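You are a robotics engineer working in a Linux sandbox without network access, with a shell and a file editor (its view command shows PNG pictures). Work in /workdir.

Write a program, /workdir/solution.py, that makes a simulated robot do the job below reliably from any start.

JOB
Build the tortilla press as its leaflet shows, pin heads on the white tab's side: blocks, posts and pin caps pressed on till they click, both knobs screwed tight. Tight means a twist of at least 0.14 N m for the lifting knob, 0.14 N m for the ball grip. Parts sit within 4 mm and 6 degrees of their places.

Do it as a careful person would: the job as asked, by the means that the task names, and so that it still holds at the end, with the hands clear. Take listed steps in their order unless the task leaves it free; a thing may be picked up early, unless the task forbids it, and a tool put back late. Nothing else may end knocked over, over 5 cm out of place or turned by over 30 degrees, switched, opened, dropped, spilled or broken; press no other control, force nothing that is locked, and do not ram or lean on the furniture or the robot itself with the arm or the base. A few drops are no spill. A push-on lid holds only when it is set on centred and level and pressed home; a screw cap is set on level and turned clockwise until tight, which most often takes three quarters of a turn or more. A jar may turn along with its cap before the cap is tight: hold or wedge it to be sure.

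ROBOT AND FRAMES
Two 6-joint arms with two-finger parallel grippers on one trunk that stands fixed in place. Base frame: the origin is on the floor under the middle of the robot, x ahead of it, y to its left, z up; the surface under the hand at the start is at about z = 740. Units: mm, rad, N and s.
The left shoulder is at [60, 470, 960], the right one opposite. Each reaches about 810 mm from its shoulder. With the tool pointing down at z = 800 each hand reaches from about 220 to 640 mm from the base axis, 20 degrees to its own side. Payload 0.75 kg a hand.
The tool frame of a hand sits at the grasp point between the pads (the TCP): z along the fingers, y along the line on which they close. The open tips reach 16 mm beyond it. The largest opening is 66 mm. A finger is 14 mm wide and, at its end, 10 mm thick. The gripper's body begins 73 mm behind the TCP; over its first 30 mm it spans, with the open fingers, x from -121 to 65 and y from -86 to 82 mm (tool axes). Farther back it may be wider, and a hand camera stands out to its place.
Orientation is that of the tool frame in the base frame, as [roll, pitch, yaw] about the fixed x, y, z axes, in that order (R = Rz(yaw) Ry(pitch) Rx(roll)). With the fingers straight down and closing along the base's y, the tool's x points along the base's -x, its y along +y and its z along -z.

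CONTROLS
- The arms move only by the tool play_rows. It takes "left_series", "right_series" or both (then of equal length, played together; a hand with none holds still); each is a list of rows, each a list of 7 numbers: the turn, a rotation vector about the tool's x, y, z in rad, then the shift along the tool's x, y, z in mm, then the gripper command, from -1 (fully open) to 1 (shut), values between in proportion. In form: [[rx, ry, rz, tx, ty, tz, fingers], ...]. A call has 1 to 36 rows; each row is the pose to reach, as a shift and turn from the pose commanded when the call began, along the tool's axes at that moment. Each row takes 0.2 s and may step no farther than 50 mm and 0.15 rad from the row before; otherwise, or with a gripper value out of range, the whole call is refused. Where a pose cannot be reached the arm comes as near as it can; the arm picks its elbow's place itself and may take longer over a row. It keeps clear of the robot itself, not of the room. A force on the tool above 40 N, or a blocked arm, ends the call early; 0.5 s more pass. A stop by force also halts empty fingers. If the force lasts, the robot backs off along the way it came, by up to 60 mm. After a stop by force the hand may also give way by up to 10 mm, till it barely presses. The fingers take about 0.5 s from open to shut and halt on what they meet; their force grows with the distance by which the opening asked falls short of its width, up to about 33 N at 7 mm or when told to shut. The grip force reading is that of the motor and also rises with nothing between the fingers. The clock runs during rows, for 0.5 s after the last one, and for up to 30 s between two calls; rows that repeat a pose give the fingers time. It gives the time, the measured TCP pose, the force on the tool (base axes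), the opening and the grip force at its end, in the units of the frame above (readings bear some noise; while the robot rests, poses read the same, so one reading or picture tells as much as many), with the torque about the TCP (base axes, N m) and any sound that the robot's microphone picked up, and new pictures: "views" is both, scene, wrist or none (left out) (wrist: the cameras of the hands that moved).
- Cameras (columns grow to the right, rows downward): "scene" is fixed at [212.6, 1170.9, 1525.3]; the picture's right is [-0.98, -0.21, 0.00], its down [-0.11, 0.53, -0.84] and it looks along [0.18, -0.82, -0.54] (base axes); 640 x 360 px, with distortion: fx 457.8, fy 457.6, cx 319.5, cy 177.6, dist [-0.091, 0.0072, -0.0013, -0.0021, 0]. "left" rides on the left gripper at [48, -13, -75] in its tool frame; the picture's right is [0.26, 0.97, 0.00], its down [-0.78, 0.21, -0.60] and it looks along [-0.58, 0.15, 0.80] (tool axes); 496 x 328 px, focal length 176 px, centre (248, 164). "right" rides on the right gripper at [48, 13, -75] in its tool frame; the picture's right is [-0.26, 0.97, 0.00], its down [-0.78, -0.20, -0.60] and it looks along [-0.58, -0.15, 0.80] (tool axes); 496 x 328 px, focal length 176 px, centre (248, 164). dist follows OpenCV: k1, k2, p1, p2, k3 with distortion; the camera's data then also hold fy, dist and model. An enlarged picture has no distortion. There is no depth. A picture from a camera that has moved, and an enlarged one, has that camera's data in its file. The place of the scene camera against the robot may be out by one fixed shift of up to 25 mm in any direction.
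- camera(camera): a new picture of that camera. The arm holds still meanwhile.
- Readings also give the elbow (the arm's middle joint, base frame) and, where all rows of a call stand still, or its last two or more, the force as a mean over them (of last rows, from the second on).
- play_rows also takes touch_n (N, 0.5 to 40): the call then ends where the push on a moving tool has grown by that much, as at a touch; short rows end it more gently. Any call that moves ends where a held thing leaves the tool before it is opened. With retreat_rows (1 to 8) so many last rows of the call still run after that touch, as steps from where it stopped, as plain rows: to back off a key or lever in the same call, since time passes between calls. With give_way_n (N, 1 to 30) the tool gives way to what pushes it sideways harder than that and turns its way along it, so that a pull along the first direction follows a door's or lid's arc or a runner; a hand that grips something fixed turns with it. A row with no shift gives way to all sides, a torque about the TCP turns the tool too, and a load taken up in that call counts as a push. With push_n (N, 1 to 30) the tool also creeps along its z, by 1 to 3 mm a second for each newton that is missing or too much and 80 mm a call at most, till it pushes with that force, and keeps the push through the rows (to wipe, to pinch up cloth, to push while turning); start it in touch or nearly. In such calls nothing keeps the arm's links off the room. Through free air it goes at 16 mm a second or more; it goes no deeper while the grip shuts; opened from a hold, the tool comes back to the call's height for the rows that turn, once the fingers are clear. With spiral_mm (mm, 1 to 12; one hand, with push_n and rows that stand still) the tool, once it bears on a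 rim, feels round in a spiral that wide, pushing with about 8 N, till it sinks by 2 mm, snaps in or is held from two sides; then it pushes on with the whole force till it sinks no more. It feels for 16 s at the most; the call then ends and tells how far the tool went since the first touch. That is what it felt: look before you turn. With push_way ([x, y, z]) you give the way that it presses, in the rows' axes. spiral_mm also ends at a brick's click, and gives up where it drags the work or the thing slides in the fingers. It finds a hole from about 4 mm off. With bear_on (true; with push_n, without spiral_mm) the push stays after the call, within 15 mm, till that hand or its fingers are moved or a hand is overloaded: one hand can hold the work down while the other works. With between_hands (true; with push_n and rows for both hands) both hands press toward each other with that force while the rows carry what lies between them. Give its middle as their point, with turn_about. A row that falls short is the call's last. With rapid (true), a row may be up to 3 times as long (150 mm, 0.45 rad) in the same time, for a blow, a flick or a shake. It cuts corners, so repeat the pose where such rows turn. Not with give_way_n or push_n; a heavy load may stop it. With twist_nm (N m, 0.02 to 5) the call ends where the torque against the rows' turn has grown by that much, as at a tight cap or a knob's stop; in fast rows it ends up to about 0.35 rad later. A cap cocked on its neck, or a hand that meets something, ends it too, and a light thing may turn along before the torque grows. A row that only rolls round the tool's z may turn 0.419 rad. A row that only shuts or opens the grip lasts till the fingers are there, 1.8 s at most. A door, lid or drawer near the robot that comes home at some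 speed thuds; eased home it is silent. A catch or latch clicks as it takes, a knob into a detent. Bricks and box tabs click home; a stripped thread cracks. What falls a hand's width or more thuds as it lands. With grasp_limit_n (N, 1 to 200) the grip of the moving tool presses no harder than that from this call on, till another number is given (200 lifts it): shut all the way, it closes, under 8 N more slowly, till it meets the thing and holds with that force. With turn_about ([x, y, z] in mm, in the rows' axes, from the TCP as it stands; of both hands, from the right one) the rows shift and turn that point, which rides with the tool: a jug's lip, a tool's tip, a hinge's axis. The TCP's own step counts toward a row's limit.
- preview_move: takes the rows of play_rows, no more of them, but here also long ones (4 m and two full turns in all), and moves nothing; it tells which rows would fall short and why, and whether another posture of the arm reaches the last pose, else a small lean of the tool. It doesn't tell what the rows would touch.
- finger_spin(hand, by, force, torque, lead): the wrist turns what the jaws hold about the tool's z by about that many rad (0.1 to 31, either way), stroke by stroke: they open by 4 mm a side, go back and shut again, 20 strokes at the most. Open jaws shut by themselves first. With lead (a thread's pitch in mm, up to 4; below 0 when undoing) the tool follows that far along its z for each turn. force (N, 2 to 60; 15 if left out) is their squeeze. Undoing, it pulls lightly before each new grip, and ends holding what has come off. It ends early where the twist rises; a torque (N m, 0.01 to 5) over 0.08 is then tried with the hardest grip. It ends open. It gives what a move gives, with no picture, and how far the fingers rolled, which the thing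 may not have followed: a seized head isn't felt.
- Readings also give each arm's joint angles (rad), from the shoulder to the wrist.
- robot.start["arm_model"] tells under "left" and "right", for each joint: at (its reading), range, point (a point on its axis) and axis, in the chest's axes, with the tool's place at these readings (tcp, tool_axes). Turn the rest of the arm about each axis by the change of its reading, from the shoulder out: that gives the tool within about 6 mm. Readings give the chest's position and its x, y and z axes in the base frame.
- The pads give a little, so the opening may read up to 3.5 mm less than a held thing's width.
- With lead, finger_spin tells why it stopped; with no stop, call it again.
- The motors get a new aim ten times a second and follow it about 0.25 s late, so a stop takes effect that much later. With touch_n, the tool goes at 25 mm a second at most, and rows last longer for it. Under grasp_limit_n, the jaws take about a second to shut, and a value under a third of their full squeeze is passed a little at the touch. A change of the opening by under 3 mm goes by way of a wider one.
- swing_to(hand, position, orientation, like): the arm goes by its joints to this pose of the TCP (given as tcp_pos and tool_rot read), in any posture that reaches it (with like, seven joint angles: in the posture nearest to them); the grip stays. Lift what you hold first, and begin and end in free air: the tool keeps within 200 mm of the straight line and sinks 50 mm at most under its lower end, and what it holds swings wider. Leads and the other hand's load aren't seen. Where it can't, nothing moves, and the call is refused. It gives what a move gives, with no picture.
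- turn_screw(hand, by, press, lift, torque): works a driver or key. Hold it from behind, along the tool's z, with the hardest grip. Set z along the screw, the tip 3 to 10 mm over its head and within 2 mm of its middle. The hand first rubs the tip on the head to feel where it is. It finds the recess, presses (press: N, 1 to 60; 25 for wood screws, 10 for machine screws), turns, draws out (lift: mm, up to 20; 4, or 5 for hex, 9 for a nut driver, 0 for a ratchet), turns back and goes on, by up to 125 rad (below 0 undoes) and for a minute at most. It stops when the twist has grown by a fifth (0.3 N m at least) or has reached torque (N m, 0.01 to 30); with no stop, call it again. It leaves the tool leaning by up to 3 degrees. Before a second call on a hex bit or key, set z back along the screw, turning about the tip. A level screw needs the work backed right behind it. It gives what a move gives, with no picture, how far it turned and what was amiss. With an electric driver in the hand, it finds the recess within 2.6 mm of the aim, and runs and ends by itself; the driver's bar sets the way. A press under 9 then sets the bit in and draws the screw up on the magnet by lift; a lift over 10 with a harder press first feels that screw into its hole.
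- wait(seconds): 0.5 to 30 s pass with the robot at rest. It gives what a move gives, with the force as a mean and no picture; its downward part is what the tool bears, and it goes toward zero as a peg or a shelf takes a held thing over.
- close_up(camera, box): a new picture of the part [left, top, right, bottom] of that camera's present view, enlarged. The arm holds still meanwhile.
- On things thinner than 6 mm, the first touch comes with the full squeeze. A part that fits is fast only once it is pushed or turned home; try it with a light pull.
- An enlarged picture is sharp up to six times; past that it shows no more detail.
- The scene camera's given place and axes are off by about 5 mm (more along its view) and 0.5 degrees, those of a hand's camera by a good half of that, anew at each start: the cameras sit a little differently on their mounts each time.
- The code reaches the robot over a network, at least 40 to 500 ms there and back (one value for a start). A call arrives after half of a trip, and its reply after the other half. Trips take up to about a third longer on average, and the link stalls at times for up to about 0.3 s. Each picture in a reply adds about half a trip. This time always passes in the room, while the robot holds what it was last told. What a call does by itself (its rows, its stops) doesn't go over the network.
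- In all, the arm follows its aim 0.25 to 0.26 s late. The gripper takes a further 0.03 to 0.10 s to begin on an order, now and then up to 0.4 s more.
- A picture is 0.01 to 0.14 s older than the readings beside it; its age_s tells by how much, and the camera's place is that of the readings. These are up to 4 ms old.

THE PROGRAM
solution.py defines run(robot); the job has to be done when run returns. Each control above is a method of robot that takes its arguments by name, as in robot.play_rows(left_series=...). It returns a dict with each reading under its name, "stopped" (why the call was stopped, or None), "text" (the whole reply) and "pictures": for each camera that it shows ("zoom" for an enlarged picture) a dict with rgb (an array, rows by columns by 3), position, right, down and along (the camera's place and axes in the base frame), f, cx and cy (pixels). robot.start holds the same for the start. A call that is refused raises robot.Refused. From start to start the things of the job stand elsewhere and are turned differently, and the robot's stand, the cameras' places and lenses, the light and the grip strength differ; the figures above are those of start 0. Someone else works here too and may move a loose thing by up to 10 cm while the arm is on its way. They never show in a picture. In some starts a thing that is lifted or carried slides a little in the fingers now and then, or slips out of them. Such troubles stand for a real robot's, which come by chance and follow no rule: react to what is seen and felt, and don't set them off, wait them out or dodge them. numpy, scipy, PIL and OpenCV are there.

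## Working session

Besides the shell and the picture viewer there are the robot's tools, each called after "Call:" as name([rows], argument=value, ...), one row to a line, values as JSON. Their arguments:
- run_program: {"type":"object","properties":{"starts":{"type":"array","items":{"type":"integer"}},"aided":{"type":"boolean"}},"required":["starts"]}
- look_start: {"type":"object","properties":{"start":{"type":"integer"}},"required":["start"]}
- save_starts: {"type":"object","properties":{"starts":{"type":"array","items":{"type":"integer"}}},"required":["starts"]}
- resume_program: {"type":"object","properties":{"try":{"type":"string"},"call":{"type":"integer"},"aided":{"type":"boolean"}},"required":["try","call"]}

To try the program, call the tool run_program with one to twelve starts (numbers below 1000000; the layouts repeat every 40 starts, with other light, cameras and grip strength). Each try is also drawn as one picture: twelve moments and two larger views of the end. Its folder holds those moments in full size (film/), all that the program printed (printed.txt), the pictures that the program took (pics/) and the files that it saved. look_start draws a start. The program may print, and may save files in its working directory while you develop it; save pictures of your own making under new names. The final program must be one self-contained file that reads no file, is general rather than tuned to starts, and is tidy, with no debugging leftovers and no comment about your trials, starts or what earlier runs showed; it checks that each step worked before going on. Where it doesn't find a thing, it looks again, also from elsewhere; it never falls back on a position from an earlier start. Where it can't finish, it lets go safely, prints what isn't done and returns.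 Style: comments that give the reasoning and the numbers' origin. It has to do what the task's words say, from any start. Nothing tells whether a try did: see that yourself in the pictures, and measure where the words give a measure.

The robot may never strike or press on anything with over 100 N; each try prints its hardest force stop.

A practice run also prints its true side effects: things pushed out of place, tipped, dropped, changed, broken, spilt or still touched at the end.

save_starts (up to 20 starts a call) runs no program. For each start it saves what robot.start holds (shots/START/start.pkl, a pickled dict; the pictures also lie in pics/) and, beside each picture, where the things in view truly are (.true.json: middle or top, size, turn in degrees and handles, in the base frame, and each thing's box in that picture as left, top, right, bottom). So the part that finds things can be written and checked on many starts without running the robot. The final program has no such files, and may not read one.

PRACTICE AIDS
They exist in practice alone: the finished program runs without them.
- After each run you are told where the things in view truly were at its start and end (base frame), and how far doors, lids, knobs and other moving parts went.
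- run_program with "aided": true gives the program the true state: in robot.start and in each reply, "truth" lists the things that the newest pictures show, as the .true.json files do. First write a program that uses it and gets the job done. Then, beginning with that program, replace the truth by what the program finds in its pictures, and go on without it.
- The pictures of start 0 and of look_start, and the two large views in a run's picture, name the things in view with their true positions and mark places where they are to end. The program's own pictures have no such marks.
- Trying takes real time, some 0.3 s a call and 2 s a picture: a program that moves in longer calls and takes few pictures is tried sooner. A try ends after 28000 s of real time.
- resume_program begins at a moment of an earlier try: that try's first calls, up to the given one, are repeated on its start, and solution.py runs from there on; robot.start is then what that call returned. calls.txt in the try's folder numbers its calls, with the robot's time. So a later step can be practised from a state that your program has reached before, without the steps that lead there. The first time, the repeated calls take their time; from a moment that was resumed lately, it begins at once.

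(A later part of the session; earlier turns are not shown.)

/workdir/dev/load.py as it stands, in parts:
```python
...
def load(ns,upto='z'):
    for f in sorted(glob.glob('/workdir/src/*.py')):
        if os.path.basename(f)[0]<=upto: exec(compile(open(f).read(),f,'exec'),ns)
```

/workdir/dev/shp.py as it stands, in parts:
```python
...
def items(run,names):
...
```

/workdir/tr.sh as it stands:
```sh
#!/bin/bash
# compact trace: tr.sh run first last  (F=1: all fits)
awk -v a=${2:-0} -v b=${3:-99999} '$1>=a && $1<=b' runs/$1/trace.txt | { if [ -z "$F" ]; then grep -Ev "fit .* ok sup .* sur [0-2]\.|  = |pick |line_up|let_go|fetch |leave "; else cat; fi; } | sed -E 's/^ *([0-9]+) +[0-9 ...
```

```bash
cd /workdir; W=260 ./tr.sh 031_start9 652 690; grep -n "truth short pin" runs/031_start9/trace.txt | head; echo; W=260 ./tr.sh 031_start4 690 760 | grep -v truth; python3 -c "
import pickle
s=pickle.load(open('shots/0/start.pkl','rb'))
for side in ('left','right'):
    m=s['arm_model'][side]
    print(m if not isinstance(m,dict) else {k:v for k,v in m.items()})
" | cut -c1-1500
```

```text
652 reviewed plate hole [0.7 -0.7] tail [0.7 -2.7] TRUE hole [0.2 -0.7] tail [0.2 -3.3] lever hole [-0.4 0.9] tail [-0.3 -6.6] TRUE hole [0.4 0.5] tail [0.5 -6.6] base [437.7 170.3] -33.8
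652 #### step cap
652 straighten plate 3.50
652 straighten lever 4.50
652 centre lever12 Hold 0.00
652 travel left [366.4 218 877.5]
657 close_in left [366.4 217.9 845.5] None 6.6/1.5/0.9 3.6/1.5/0.5 2.7/2.6/0.3 [-1.3 2.3 -2.6] F [0.5 0 3.2]
662 close_in left [366.4 218 845.5] None 1.8/1.2/0.2 1.5/0.4/0.2 1.4/0.0/0.1 0.7/0.7/0.2 [-0.6 -0.2 -0.7] F [1.1 0 1.9]
663 glide left [366.4 218 822.5] left [0.2 -0.1 0] F [1.4 -1.5 3.8] 
664 truth lever [429,176,818] -34.0 0 [802,834]
664 fingers left 0 gap 19.3
665 fingers left 29.3 gap 29.6
666 glide left [364 219.3 870.9] left [0.9 -0.5 2] F [0.7 0.3 -5.4] 
667 glide left [363.1 219.8 918.9] left [1.3 0.1 1.9] F [0.4 -0.6 -6] 
669 left lever hole [-0.1 -0.2] tail [-0.1 0.3] TRUE hole [1 -0.3] tail [1 -0.3]
669 slide_press (Capping Capping Crowning)
669 slide base8 (Capping Capping Crowning)
669 plan cap21 1.9 left width 16 0.3/12 > 0.8/19 [529.6 142.2 812.5] cpu 0.2
669 plan cap21 1.9 left width 16 0.3/12 > 0.8/19 [529.6 142.2 812.5] cpu 0.2
669 grasp cap21 Hold
669 travel left [568.2 213.8 818.6]
674 !! Trouble("something is in the hand's way") 
674 #### TROUBLE Trouble("something is in the hand's way") close_in:255 < come_down:77 < straddle:85 < grasp:90 < pick:105 < fetch:156 < cap:374
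674 recover 
674 withdraw left
675 glide left [563.3 216.9 838.7] left [2.1 -6.4 3.2] F [1 -0.8 -6.2] 
675 withdraw right
675 search fallen=True
675 review 
675 overlook [437.46 169.97 814.88] 240 (left right)
675 travel left [432.8 183.5 970]
679 reviewed plate hole [0.8 -0.5] tail [0.8 -2.7] TRUE hole [0.2 -0.7] tail [0.2 -3.3] lever hole [1 -0.7] tail [1 -0.4] TRUE hole [1 -0.3] tail [1 -0.3] base [437.5 170.2] -33.8
679 #### step cap
679 straighten plate 3.50
679 straighten lever 4.50
679 slide_press (Capping Capping Crowning)
679 slide base8 (Capping Capping Crowning)
679 plan cap21 1.9 left width 16 0.3/11 > 0.8/19 [529.5 142.3 812.5] cpu 0.2
679 plan cap21 1.9 left width 16 0.3/11 > 0.8/19 [529.5 142.3 812.5] cpu 0.2
679 grasp cap21 Hold
679 travel left [568 213.8 818.3]
684 !! Trouble("something is in the hand's way") 
684 #### TROUBLE Trouble("something is in the hand's way") close_in:255 < come_down:77 < straddle:85 < grasp:90 < pick:105 < fetch:156 < cap:374
684 recover 
684 withdraw left
685 glide left [562.1 217.2 838.5] left [3.2 -5.5 3.3] F [-0.1 -0.8 -4.1] 
685 withdraw right
685 search fallen=True
685 review 
685 overlook [437.46 170.21 814.9] 240 (left right)
685 travel left [432.8 183.7 970]
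689 reviewed plate hole [0.8 -0.5] tail [0.8 -2.6] TRUE hole [0.2 -0.7] tail [0.2 -3.3] lever hole [1.1 -0.7] tail [1.1 -0.4] TRUE hole [1 -0.3] tail [1 -0.3] base [437.6 170.4] -33.8
689 #### step cap
689 straighten plate 3.50
689 straighten lever 4.50
689 slide_press (Capping Capping Crowning)
689 slide base8 (Capping Capping Crowning)
689 plan cap21 1.9 left width 16 0.3/11 > 0.8/19 [529.6 142.4 812.5] cpu 0.2
689 plan cap21 1.9 left width 16 0.3/11 > 0.8/19 [529.6 142.4 812.5] cpu 0.2
689 grasp cap21 Hold
689 travel left [567.9 213.9 818.1]
275: 223  310.1      truth short pin [499.0, -82.0, 758.0] 81.0 90 [749.0, 767.0]
701: 524  832.8      truth short pin [498.0, -84.0, 758.0] 83.0 90 [748.0, 768.0]
729: 546  860.2      truth short pin [408.0, 25.0, 812.0] 92.0 87 [799.0, 824.0]
741: 554  878.6     truth short pin [428.0, 26.0, 811.0] 91.0 90 [801.0, 822.0]
743: 555  880.4     truth short pin [427.0, 26.0, 811.0] 91.0 90 [801.0, 822.0]
925: 577  941.1     truth short pin [505.0, 101.0, 811.0] 141.0 90 [801.0, 822.0]
937: 578  942.6     truth short pin [510.0, 113.0, 811.0] 146.0 90 [801.0, 822.0]
1007: 634 1051.0     truth short pin [511.0, 115.0, 812.0] 145.0 88 [801.0, 824.0]
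1009: 635 1053.3     truth short pin [512.0, 116.0, 812.0] 145.0 88 [800.0, 824.0]
1010: 636 1055.7     truth short pin [512.0, 116.0, 811.0] 146.0 90 [801.0, 822.0]

690 both [('left',array([-6.2,16 ,1]),array([459.3,160.6,764.3])),('right',array([7.8,2.8,-5.8]),array([411.8,-90.2,770.4]))]
691 both [('left',array([-5.7,15.2,-0.8]),array([462.2,133.8,764.9])),('right',array([5 ,1.9,-6.4]),array([408.7,-116.2,768.4]))]
692 both [('left',array([10 ,-7.1,-4.4]),array([465.2,146.4,759.5])),('right',array([7.2,5 ,-6.3]),array([407.5,-126.6,767.1]))]
693 glide left [465.2 146.4 849.5] left [-2 -0 3.6] F [1.2 -0.4 -4.7] 
694 glide right [407.5 -126.8 857.4] left [-1 -0 0.7] F [1.3 1.1 -5.4] 
694 review 
694 overlook [378.38 22.22 814.08] 240 (left right)
694 travel right [330 -440 1010]
695 travel left [344.7 34.2 969.9]
697 fit base FAIL sup 0.51 sur 3.1 det 0.50 n 347 d [3.8 -3.8 1.5] [0.4 0.4 -2.7]
698 fit base ok sup 0.81 sur 3.0 det 0.76 n 329 d [3.6 -1.1 1.2] [0.4 0.5 -4.2]
699 fit plate FAIL sup 0.43 sur 4.7 det 0.37 n 313 d [1 3.5 7] [-0.1 0.3 1.7]
700 fit plate FAIL sup 0.53 sur 1.3 det 0.60 n 305 d [0.8 -0.4 1.7] [-0 0.1 -0.5]
701 fit plate FAIL sup 0.42 sur 4.5 det 0.37 n 317 d [0.6 -0.1 6.7] [-0.1 0.2 -1.1]
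703 fit lever ok sup 0.90 sur 3.0 det 0.68 n 374 d [-0.1 -4.3 0.9] [-0.2 -0.1 2.2]
703 reviewed plate hole [1 -0.6] tail [1 -2.9] TRUE hole [0.7 -2.2] tail [0.7 -2.2] lever hole [0.9 -0.2] tail [1.3 -12.9] TRUE hole [1.6 0.5] tail [2.1 -13.6] base [381.9 26.7] 74.0
703 plan cap21 6.4 right width 16 0.3/24 > 0.2/24 [293.9 -116.7 748] False cpu 0.8
703 grasp cap21 Hold
703 travel left [330 440 1010]
704 travel right [576.3 -143.8 817.1]
707 close_in right [576.7 -143.6 780.6] None 1.0/-0.6/0.4 [-1 0.2 0.6] F [-7.4 -6.4 3.7]
709 close_in right [576.9 -143.7 780.7] None 0.1/-0.3/0.2 [-0.1 -0.1 0.3] F [-8.7 -7.6 3.2]
710 glide right [576.9 -143.7 761.7] left [-0.4 -1.1 -1.3] F [-4.8 -5 2.8] 
711 fingers right 0 gap 14.5
712 glide right [577.3 -142.4 793] left [-0.6 -0.2 0.7] F [5.7 3.2 -5.3] 
713 set_down right [293.9 -116.7 748]
713 travel right [300.5 -118.7 787.3]
716 close_in right [300.7 -118.8 770.1] None 0.6/-0.7/0.3 [0.3 -0.5 0.7] F [0.5 -0.8 1.9]
717 glide right [300.7 -118.8 761.1] left [-0.2 0.1 -1.3] F [0.8 0 5.1] 
718 fingers right 26.5 gap 26.4
719 glide right [300.4 -118.6 816.6] left [1.7 3.5 1.9] F [0.1 0.4 -5.1] 
720 plan cap21 4.5 left width 16 0.6/33 > 0.4/34 [401 273.5 748] False cpu 0.7
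720 grasp cap21 Hold
720 travel right [330 -440 1010]
721 travel left [300 -118.6 816.8]
726 !! Trouble("something is in the hand's way") 
726 #### TROUBLE Trouble("something is in the hand's way") close_in:255 < come_down:77 < straddle:85 < grasp:90 < pick:105 < fetch:156 < cap:374
726 recover 
726 withdraw left
727 glide left [305 -128.2 850] left [-7.6 5.8 0.6] F [3.4 -13.9 -4.4] 
727 withdraw right
727 search fallen=True
727 review 
727 overlook [381.86 26.78 814.06] 240 (left right)
727 travel left [348.3 38.8 969.8]
731 reviewed plate hole [1 -0.9] tail [1 -2.9] TRUE hole [0.7 -2.2] tail [0.7 -2.2] lever hole [1.2 0] tail [1.6 -12.9] TRUE hole [1.6 0.5] tail [2.1 -13.6] base [381.9 26.8] 73.9
731 #### step cap
731 straighten plate 3.50
731 straighten lever 4.50
731 centre lever12 Hold -0.00
731 travel left [330 440 1010]
732 travel right [358.7 -53.9 876.7]
735 close_in right [357.7 -54.3 844.7] None 1.0/1.3/0.3 [-0.4 0.9 -1.3] F [0.7 0.9 3.4]
737 close_in right [357.6 -54.5 844.8] None 0.2/0.8/0.2 [-0.2 -0.1 -0.8] F [0.9 1 3.5]
738 glide right [357.6 -54.5 821.8] left [0.3 -0.3 0] F [0.1 2.6 2.6] 
739 fingers right 0 gap 19.5
740 fingers right 29.5 gap 29.7
741 glide right [354.6 -54.6 868] left [1.2 1 2.2] F [3.1 1.6 -4.4] 
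742 glide right [353.4 -55.5 915.8] left [2 0.6 2.1] F [1.5 0.3 -5.3] 
744 left lever hole [1 0.3] tail [1 2] TRUE hole [1.6 1.6] tail [1.6 1.6]
744 slide_press (Capping Capping Crowning)
744 slide base8 (Capping Capping Crowning)
744 plan cap21 3.0 left width 16 0.5/33 > 0.4/34 [401 273.5 748] False cpu 0.7
744 plan cap21 3.0 left width 16 0.5/33 > 0.4/34 [401 273.5 748] False cpu 0.7
744 grasp cap21 Hold
744 travel right [330 -440 1010]
745 travel left [299.5 -119.3 817.4]
750 !! Trouble("something is in the hand's way") 
750 #### TROUBLE Trouble("something is in the hand's way") close_in:255 < come_down:77 < straddle:85 < grasp:90 < pick:105 < fetch:156 < cap:374
750 recover 
750 withdraw left
751 glide left [303.4 -127.9 849.3] left [-7.5 5 2.8] F [0.7 -2.5 -4.9] 
751 withdraw right
751 search fallen=True
751 review 
751 overlook [380.22 25.71 814.12] 240 (left right)
751 travel left [346.7 37.7 969.9]
755 reviewed plate hole [1.3 -1] tail [1.2 -2.5] TRUE hole [0.7 -2.2] tail [0.7 -2.2] lever hole [1.4 0.8] tail [1.4 2.4] TRUE hole [1.6 1.6] tail [1.6 1.6] base [381.4 26.3] 73.9
755 #### step cap
755 straighten plate 3.50
755 straighten lever 4.50
755 slide_press (Capping Capping Crowning)
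755 slide base8 (Capping Capping Crowning)
755 plan cap21 2.9 left width 16 0.5/32 > 0.4/34 [401 273.5 748] False cpu 0.7
755 plan cap21 2.9 left width 16 0.5/32 > 0.4/34 [401 273.5 748] False cpu 0.7
755 grasp cap21 Hold
755 travel left [299.2 -119.4 817.6]
760 !! Trouble("something is in the hand's way") 
760 #### TROUBLE Trouble("something is in the hand's way") close_in:255 < come_down:77 < straddle:85 < grasp:90 < pick:105 < fetch:156 < cap:374
760 recover 
760 withdraw left
{'at': [1.04318, 0.16057, 0.0, 1.28264, 0.00017, 1.71356, 1.03952], 'range': [[-3.05433, 3.05433], [-1.81514, 1.22173], [0.0, 0.0], [0.03491, 3.10669], [-3.05433, 3.05433], [-1.8326, 2.19911], [-3.05433, 3.05433]], 'point': [[60.0, 470.0, -48.1], [60.0, 470.0, 0.0], [60.0, 470.0, 0.0], [113.7, 377.8, 286.6], [213.6, 206.4, 312.1], [263.5, 120.7, 324.8], [262.7, 122.0, 220.0]], 'axis': [[0.0, 0.0, -1.0], [0.864, 0.5034, 0.0], [0.0, 0.0, 0.0], [0.864, 0.5034, 0.0], [-0.4993, 0.857, -0.1272], [0.8641, 0.5034, -0.0002], [0.0079, -0.0131, 0.9999]], 'slides': [False, False, False, False, False, False, False], 'tcp': [262.0, 123.3, 125.1], 'tool_axes': [[-1.0, 0.0029, 0.0072], [0.003, 0.9999, 0.0131], [-0.0071, 0.0131, -0.9999]]}
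{'at': [1.05941, 0.30456, 0.0, 1.10479, -0.00017, 1.74847, 1.0547], 'range': [[-3.05433, 3.05433], [-1.81514, 1.22173], [0.0, 0.0], [0.03491, 3.10669], [-3.05433, 3.05433], [-1.8326, 2.19911], [-3.05433, 3.05433]], 'point': [[60.0, -470.0, -48.0], [60.0, -470.0, 0.0], [60.0, -470.0, 0.0], [131.8, -342.0, 268.3], [228.4, -169.9, 300.5], [276.8, -83.8, 316.5], [275.9, -85.3, 211.8]], 'axis': [[0.0, 0.0, 1.0], [-0.8721, 0.4894, 0.0], [0.0, 0.0, 0.0], [-0.8721, 0.4894, 0.0], [0.483, 0.8607, 0.1607], [-0.872, 0.4894, -0.0002], [-0.0078, -0.0142, -0.9999]], 'slides': [False, False, False, False, False, False, False], 'tcp': [275.3, -86.6, 116.8], 'tool_axes': [[-1.0, -0.0039, 0.007], [-0.004, 0.9999, -0.0142], [-0.007, -0.0142, -0.9999]]}
```

```bash
cd /workdir; ls; wc -l src/*.py; cat solution.py; cat tr.sh; ls runs | tail -20
```

```text
dev
keep_011_1
keep_011_2
keep_012_2
layouts.py
mont.py
pics
runs
shots
solution.py
src
start0
tr.sh
v
   212 src/a_geom.py
   168 src/b_parts.py
   278 src/c_vision.py
   107 src/d_belief.py
   358 src/e_arm.py
   193 src/f_world.py
   468 src/g_plan.py
   409 src/h_skills.py
   243 src/i_find.py
   426 src/k_job.py
  2862 total
import sys; sys.path.insert(0,'/workdir/dev')
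from harness import *
import prog
def run(robot):
    trace_all()
    try: prog.run(Proxy(robot))
    except BaseException: log(traceback.format_exc()); raise
    finally: finish()
#!/bin/bash
# compact trace: tr.sh run first last  (F=1: all fits)
awk -v a=${2:-0} -v b=${3:-99999} '$1>=a && $1<=b' runs/$1/trace.txt | { if [ -z "$F" ]; then grep -Ev "fit .* ok sup .* sur [0-2]\.|  = |pick |line_up|let_go|fetch |leave "; else cat; fi; } | sed -E 's/^ *([0-9]+) +[0-9.]+ /\1 /; s/ sd \[.*//; s/ trim \[[^]]*\]//; s/\]z\[[^]]*\]/]/g; s/ True//; s/ +/ /g; s/\[ /[/g; s/ \]/]/g; s/\. / /g; s/\.\]/]/g; s/\.0([],])/\1/g; s/, \{\}//g; s/, /,/g' | cut -c1-${W:-200}
029_start4
029_start5
029_start7
029_start9
030_start0
030_start12
030_start14
030_start18
030_start2
030_start3
030_start5
030_start8
031_start1
031_start10
031_start11
031_start13
031_start4
031_start6
031_start7
031_start9
```

```bash
cd /workdir; cat src/a_geom.py src/b_parts.py
```

```text
import collections
import contextlib
import copy
import functools
import itertools

import cv2
import numpy as np
from scipy.spatial import ConvexHull

# ----------------------------------------------------------------------------------------------
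# Poses: 4 x 4 matrices, in mm and rad
# ----------------------------------------------------------------------------------------------
X, Y, Z = np.eye(3)
DEG = np.pi / 180


def unit(v):
    v = np.asarray(v, float)
    return v / np.maximum(np.linalg.norm(v, axis=-1, keepdims=True), 1e-12)


def rot(vector):
    return cv2.Rodrigues(np.asarray(vector, float))[0]


def rotvec(R):
    w = np.array([R[2, 1] - R[1, 2], R[0, 2] - R[2, 0], R[1, 0] - R[0, 1]]) / 2
    sin, cos = np.linalg.norm(w), (np.trace(R[:3, :3]) - 1) / 2
    if cos < -0.99:
        return cv2.Rodrigues(np.ascontiguousarray(R[:3, :3]))[0].ravel()
    return w * (np.arctan2(sin, cos) / sin if sin > 1e-9 else 1.0)


def frame(R=None, p=(0, 0, 0)):
    T = np.eye(4)
    if R is not None:
        T[:3, :3] = R
    T[:3, 3] = p
    return T


def shift(x=0.0, y=0.0, z=0.0):
    return frame(None, (x, y, z))


def turn(vector):
    return frame(rot(vector))


def inv(T):
    return frame(T[:3, :3].T, -T[:3, :3].T @ T[:3, 3])


def apply(T, points):
    return np.asarray(points, float) @ T[:3, :3].T + T[:3, 3]


def moved(T, vector):
    """T shifted along the axes of the frame that it is given in."""
    return frame(T[:3, :3], T[:3, 3] + vector)


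def square(R):
    u, _, vt = np.linalg.svd(np.asarray(R, float))
    return u @ vt


def between(A, B, share):
    return frame(A[:3, :3] @ rot(share * rotvec(A[:3, :3].T @ B[:3, :3])),
                 A[:3, 3] + share * (B[:3, 3] - A[:3, 3]))


def difference(A, B):
    """Shift and turn that take A to B, along the outer axes."""
    return np.r_[B[:3, 3] - A[:3, 3], rotvec(B[:3, :3] @ A[:3, :3].T)]


def wrap(angle, period=2 * np.pi):
    return (angle + period / 2) % period - period / 2


def yaw_of(T):
    return np.arctan2(T[1, 0] - T[0, 1], T[0, 0] + T[1, 1])


# ----------------------------------------------------------------------------------------------
# Shapes: unions of convex pieces, with extra lines for holes and recesses
# ----------------------------------------------------------------------------------------------
class Piece:
    """The convex hull of some corners, grown by a radius that rounds its edges."""

    def __init__(self, corners, radius=0.0, colour=None, creases=True):
        corners = np.asarray(corners, float)
        hull = ConvexHull(corners)
        normals = hull.equations[:, :3]
        edges = []
        for face, (triangle, neighbours) in enumerate(zip(hull.simplices, hull.neighbors)):
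            for k, other in enumerate(neighbours):
                if other > face and normals[face] @ normals[other] < 0.99999:
                    edges.append((triangle[k - 1], triangle[k - 2], face, other))
        a, b, first, second = np.array(edges).T
        self.corners, self.radius, self.colour, self.creases = corners[hull.vertices], radius, colour, creases
        self.starts, self.ends = corners[a], corners[b]
        self.first, self.second = normals[first], normals[second]
        self.sharp = creases & (np.sum(self.first * self.second, 1) < 0.5)
        planes = np.unique(hull.equations.round(5) + 0.0, axis=0)
        self.normals, self.offsets = planes[:, :3], radius - planes[:, 3]
        self.low, self.high = corners.min(0) - radius, corners.max(0) + radius
        self.middle = (self.low + self.high) / 2
        self.reach = np.linalg.norm(corners - self.middle, axis=1).max() + radius

    def distance(self, points):
        """Distance outside the piece (a lower bound beside its edges), negative inside."""
        return (points @ self.normals.T - self.offsets).max(-1)

    def hides(self, points, eye, grow):
        """Whether the line of sight from each point to the eye runs through the piece."""
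        room = self.offsets + grow - points @ self.normals.T
        rate = (eye - points) @ self.normals.T
        with np.errstate(divide="ignore", invalid="ignore"):
            at = room / rate
        enters = np.where(rate < 0, at, 0).max(1).clip(0)
        leaves = np.where(rate >= 0, at, 1).min(1).clip(None, 1)
        return enters < leaves


def box(x, y, z, radius=0.0, colour=None, creases=True):
    spans = [(low + radius, high - radius) for low, high in (x, y, z)]
    return Piece(list(itertools.product(*spans)), radius, colour, creases)


def ring(radius, count=32, first=0.0, last=2 * np.pi):
    angles = np.linspace(first, last, count + 1)
    return radius * np.c_[np.cos(angles), np.sin(angles), np.zeros(count + 1)]


def lathe(profile, place=np.eye(4), colour=None, sides=24, radius=0.0, creases=True):
    """A body of revolution about the z of place, from (radius, z) pairs."""
    # 1.006: a polygon of 24 sides is on average that much narrower than its circle.
    corners = np.vstack([ring(1.006 * r, sides)[:-1] + z * Z for r, z in profile])
    return Piece(apply(place, corners), radius, colour, creases)


class Shape:
    def __init__(self, pieces, lines=(), margin=-0.3, true_from=-np.inf):
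        """lines: (points of a polyline, normal of the face that it is drawn on).
        margin: how far round itself it spoils the edges of things behind it.
        true_from: the z from which on its edges are those of the real thing."""
        self.pieces, self.lines, self.margin, self.true_from = list(pieces), list(lines), margin, true_from
        self.corners = np.vstack([piece.corners for piece in self.pieces])
        self.middle = (self.corners.min(0) + self.corners.max(0)) / 2
        self.reach = np.linalg.norm(self.corners - self.middle, axis=1).max()

    def joined(self, other, pose):
        """This shape with another one fixed to it."""
        pieces = [Piece(apply(pose, piece.corners), piece.radius, piece.colour, piece.creases) for piece in other.pieces]
        lines = [(apply(pose, points), pose[:3, :3] @ normal) for points, normal in other.lines]
        return Shape(self.pieces + pieces, self.lines + lines)

    def distance(self, points, enough=40.0):
        """The least distance of some points from the shape, or enough."""
        for piece in self.pieces:
            near = ((points > piece.low - enough) & (points < piece.high + enough)).all(1)
            if near.any():
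                enough = min(enough, piece.distance(points[near]).min())
        return enough

    def skin(self):
        """Points along all edges, for checks of clearance; closer together on small pieces."""
        points = []
        for piece in self.pieces:
            for start, end in zip(piece.starts, piece.ends):
                count = int(np.linalg.norm(end - start) / np.clip(piece.reach / 8, 5, 12)) + 2
                points.append(np.linspace(start, end, count))
        points = np.vstack(points)
        return points[np.unique(np.round(points / 2.5), axis=0, return_index=True)[1]]

    def hides(self, points, eye, owners=-1):
        """Which points the shape hides from an eye. No piece hides the points that it owns."""
        hidden = np.zeros(len(points), bool)
        ways = unit(points - eye)
        for index, piece in enumerate(self.pieces):
            near = np.linalg.norm(np.cross(ways, piece.middle - eye), axis=1) < piece.reach + self.margin + 1
            near &= ~hidden & (owners != index)
            if near.any():
                hidden[near] = piece.hides(points[near], eye, self.margin)
        return hidden

    def edges(self, eye):
        """The edges that face an eye: starts, ends, the way out of the outline (0 for an inner
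        edge) and the index of the piece (-1 for a drawn line)."""
        found = []
        for index, piece in enumerate(self.pieces):
            sight = eye - piece.starts
            a, b = np.sum(piece.first * sight, 1), np.sum(piece.second * sight, 1)
            outline = (a > 0) != (b > 0)
            # An inner edge beside a face seen at a grazing angle merges with the outline.
            inner = piece.sharp & (np.minimum(a, b) > 0.1 * np.linalg.norm(sight, axis=1))
            take = outline | inner
            starts, ends = piece.starts[take], piece.ends[take]
            mean = unit(piece.first[take] + piece.second[take])
            out = unit(np.cross(ends - starts, sight[take]))
            out *= np.where(np.sum(out * mean, 1) < 0, -1, 1)[:, None] * outline[take, None]
            lift = piece.radius * np.where(outline[take, None], out, mean)
            found.append((starts + lift, ends + lift, out, np.full(len(out), index)))
        for points, normal in self.lines:
            if unit(eye - points[0]) @ normal > 0.15:
                count = len(points) - 1
                found.append((points[:-1], points[1:], np.zeros((count, 3)), np.full(count, -1)))
        return [np.concatenate(column) for column in zip(*found)]
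# ----------------------------------------------------------------------------------------------
# The kit. Sizes are measured from close pictures of the parts. All parts that stand have their
# origin in the middle of their foot; on the press, x runs from the hinge to the posts and the
# white tab lies towards -y. Pins and caps have z along the way in which the pins go in.
# ----------------------------------------------------------------------------------------------
TABLE = 740.0
ACROSS = turn(-np.pi / 2 * X)        # lays z along +y
HALF_TURN = turn(np.pi * Z)
DOWN = np.diag([-1.0, 1.0, -1.0])    # a tool that points down and closes along y
FEET = 2.0                           # the base's board stands this far above the table
DECK = 20.0                          # the base's top
DOWEL, STUD = 10.5, 11.5             # how far dowels and studs stand out
AXLE_X = 92.0                        # both pins lie this far from the middle
HINGE_ROW, POST_ROW = 30.0, 19.0     # the dowel rows' distances from the middle line
HINGE_HOLE, POST_HOLE = 12.0, 50.0   # the holes' heights in block and post
HEAD = 12.0                          # a pin head's length
PIN_LENGTH = {"long pin": 86.0, "short pin": 64.0}
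PLATE_STUD, LEVER_STUD = np.array([40.0, -51.9, 18.0]), np.array([-97.3, 0.0, 20.0])
STUDS = {"knob": PLATE_STUD, "ball": LEVER_STUD}
THREAD, PITCH = 6.0, 1.0             # a knob slips onto its stud till it is 6 turns from home
LEVER_HOLE = 102.5
# Where the parts belong on the base. A cap sits 1 mm from the block or post.
UPRIGHT_SEATS = [(kind, shift(end * AXLE_X, side * row, DECK))
                 for kind, end, row in (("block", -1, HINGE_ROW), ("post", 1, POST_ROW)) for side in (1, -1)]
DISC_SEAT, PLATE_SEAT, LEVER_SEAT = shift(z=17), shift(z=22), shift(AXLE_X - LEVER_HOLE, 0, 60)
# Plate and lever: their seat, their hole, their tail (which swings farthest), and their pin.
Hinged = collections.namedtuple("Hinged", "seat hole tail pin")
HINGED = {"plate": Hinged(PLATE_SEAT, -AXLE_X * X, 60 * X, "long pin"),
          "lever": Hinged(LEVER_SEAT, LEVER_HOLE * X, -100 * X, "short pin")}
PIN_SEATS = {"long pin": shift(-AXLE_X, -HINGE_ROW - 8, DECK + HINGE_HOLE) @ ACROSS,
             "short pin": shift(AXLE_X, -POST_ROW - 8, DECK + POST_HOLE) @ ACROSS}
CAP_SEATS = {kind: PIN_SEATS[kind] @ shift(z=length - 9) for kind, length in PIN_LENGTH.items()}


def cross_hole(x, z, half_width, radius=4.85):
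    return [(apply(shift(x, side * half_width, z) @ ACROSS, ring(radius, 16)), side * Y) for side in (1, -1)]


def slab(outline, half_width, radius, colour):
    """An outline of (x, z) pairs, drawn out along y."""
    return Piece([(x, side * (half_width - radius), z) for x, z in outline for side in (1, -1)], radius, colour)


def arc(x, z, radius, first, last):
    return [(x + a, z + b) for a, b, _ in ring(radius, 8, first * DEG, last * DEG)]


def stud(foot):
    return lathe([(3, -1), (3, STUD)], shift(*foot), "steel", 12, creases=False)


def base_shape():
    dowels = [lathe([(3, -1), (3, 8.4), (1.8, DOWEL)], shift(end * AXLE_X + along, side * row, DECK), "dowel", 12,
                    creases=False)
              for end, row in ((-1, HINGE_ROW), (1, POST_ROW)) for side in (1, -1) for along in (12, -12)]
    return Shape([box((-115, 115), (-75, 75), (0, DECK), 1, "dark")] + dowels)


def upright_shape(height, hole):
    return Shape([box((-20, 20), (-8, 8), (0, height), 1.2, "oak")], cross_hole(0, hole, 8))


def disc_shape():
    return Shape([lathe([(64, 0), (64, 4)], colour="white", sides=48), box((-11, 11), (-95, -62), (0, 3.6), 0, "white"),
                  box((-11, 11), (-96.5, -81.3), (0, 22), 1.5, "white")])


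def plate_shape():
    tongue = slab(arc(-AXLE_X, 10, 8.2, 90, 270) + [(-67, 1.8), (-67, 18.2)], 21, 0, "dark")
    return Shape([box((-68.8, 68.8), (-70, 70), (0, 17.8), 2.2, "dark"), box((-39.6, 39.6), (-14.85, 14.85), (17, 37.6), 0.8, "oak"),
                  tongue, stud(PLATE_STUD)], cross_hole(-AXLE_X, 10, 21))


def lever_shape():
    bar = slab(arc(LEVER_HOLE, 10, 9.9, -90, 90) + [(-112.2, 0.1), (-112.2, 19.9)], 9.9, 0, "oak")
    return Shape([bar, stud(LEVER_STUD)], cross_hole(LEVER_HOLE, 10, 10))


def pin_shape(length):
    """Bright steel mirrors what is round it, so it has no colour to go by."""
    return Shape([lathe([(8, -HEAD), (8.5, 0.5 - HEAD), (8.5, -0.5), (8, 0)], creases=False),
                  lathe([(4, -1), (4, length - 2), (2.7, length)], sides=16, creases=False)],
                 [(ring(8.2, 24) - HEAD * Z, -Z), (ring(8.2, 24), Z)])


def cap_shape():
    return Shape([lathe([(7, 0), (8, 1), (8, 14), (7, 15)], colour="red")],
                 [(ring(4.6, 16), -Z), (ring(7, 24), -Z), (ring(7, 24) + 15 * Z, Z)])


def knob_shape():
    return Shape([lathe([(12.35, 0), (12.35, 18.7), (11.15, 20)], colour="black")], [(ring(11.2, 24) + 20 * Z, Z)])


def ball_shape():
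    ball = [(15 * np.sin(a), 24.5 - 15 * np.cos(a)) for a in np.linspace(0.4, np.pi - 0.01, 12)]
    return Shape([lathe(ball, colour="green", creases=False), lathe([(9, 0), (9, 14)], colour="green")])


def rest_shape():
    bars = [box((-68, 0), (y - 3.75, y + 3.75), (5, 17), 0.5, "wood") for y in (-25.8, 12.3)]
    return Shape([box((-68, 68), (-55, 55), (0, 6), 1, "wood"), box((2, 68), (-7.5, 8), (5, 12.5), 0.5, "wood")] + bars)


def finger_pieces(gap):
    """The fingers' outline, fitted to pictures from the hands' own cameras. Each row is a cross
    section: z, x from and to, inner and outer face beyond the opening."""
    blade = [(16, -2, 8, 0, 2), (-20, -14.7, 15, 3.5, 19), (-60, -29, 23, 7.5, 38)]
    root = [(-22, -15, 17, 5, 18), (-50, -30, 30, 9, 32), (-73, -32, 32, 9, 45)]
    return [Piece([(x, side * (gap / 2 + y), z) for z, *spans in sections for x in spans[:2] for y in spans[2:]],
                  colour="black", creases=False) for sections in (blade, root) for side in (1, -1)]


@functools.lru_cache(None)
def fingers(gap):
    return Shape(finger_pieces(gap), margin=0.8, true_from=-8)


# Behind the fingers: the rail, the hand's camera, the box on the hand's back, and the wrist.
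HAND_BODY = [box((-35, 35), (-86, 86), (-108, -73)), box((35, 68), (-28, 28), (-105, -68)),
             box((-121, -35), (-26, 26), (-152, -92)), box((-38, 38), (-38, 38), (-235, -108))]


@functools.lru_cache(None)
def hand(gap):
    pads = [box((-7, 7), sorted([side * gap / 2, side * (gap / 2 + 10)]), (-8, 16)) for side in (1, -1)]
    return Shape(finger_pieces(gap) + pads + HAND_BODY, margin=3)


@functools.lru_cache(None)
def palm(gap):
    """All but the fingertips, with the space between the fingers: what stands there gets caught."""
    web = [(x, side * (gap / 2 + y), z) for z, half, y in ((-26, 17, 22), (-73, 32, 45))
           for x in (half, -half) for side in (1, -1)]
    return Shape([Piece(web)] + HAND_BODY)


SHAPES = {"base": base_shape(), "block": upright_shape(26, HINGE_HOLE), "post": upright_shape(65, POST_HOLE),
          "disc": disc_shape(), "plate": plate_shape(), "lever": lever_shape(), "cap": cap_shape(),
          "knob": knob_shape(), "ball": ball_shape(), "rest": rest_shape(),
          **{kind: pin_shape(length) for kind, length in PIN_LENGTH.items()}}
# In N, from the parts' sizes; the soft arm sinks by 2.5 mm for each.
WEIGHTS = {"plate": 3.0, "disc": 0.6, "lever": 0.6, "long pin": 0.5, "short pin": 0.4, "post": 0.3}
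ROUND = ("knob", "ball", "cap", *PIN_LENGTH)


def lays_of(kind):
    """The ways in which a part can lie on the table, with its middle over the origin. The first is
    the usual one. A pin rests on its head and its tip, a fallen ball on its neck's rim."""
    tips = {"block": [0 * X, 90 * X, 90 * Y, 180 * X], "post": [0 * X, 90 * X, 90 * Y, 180 * X],
            "knob": [0 * X, 90 * X, 180 * X], "ball": [0 * X, 75.5 * X], "cap": [-90 * X, 0 * X, 180 * X],
            "long pin": [-93 * X], "short pin": [-94 * X]}.get(kind, [0 * X])
    shape, lays = SHAPES[kind], []
    for R in map(rot, np.array(tips) * DEG):
        lowest = min((piece.corners @ R[2]).min() - piece.radius for piece in shape.pieces)
        lays.append(frame(R, (*-(R @ shape.middle)[:2], TABLE + FEET * (kind == "base") - lowest)))
    return lays


LAYS = {kind: lays_of(kind) for kind in SHAPES}


def likenesses(kind, pose):
    """The poses in which a part looks the same. A round one that lies has the first with its x level."""
    if kind in ROUND and abs(pose[2, 2]) < 0.9:
        pose = pose @ turn(np.arctan2(pose[2, 0], -pose[2, 1]) * Z)
    count = 24 if kind in ROUND else 2 if kind in ("block", "post") else 1
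    return pose @ np.array([turn(2 * np.pi * k / count * Z) for k in range(count)])
```

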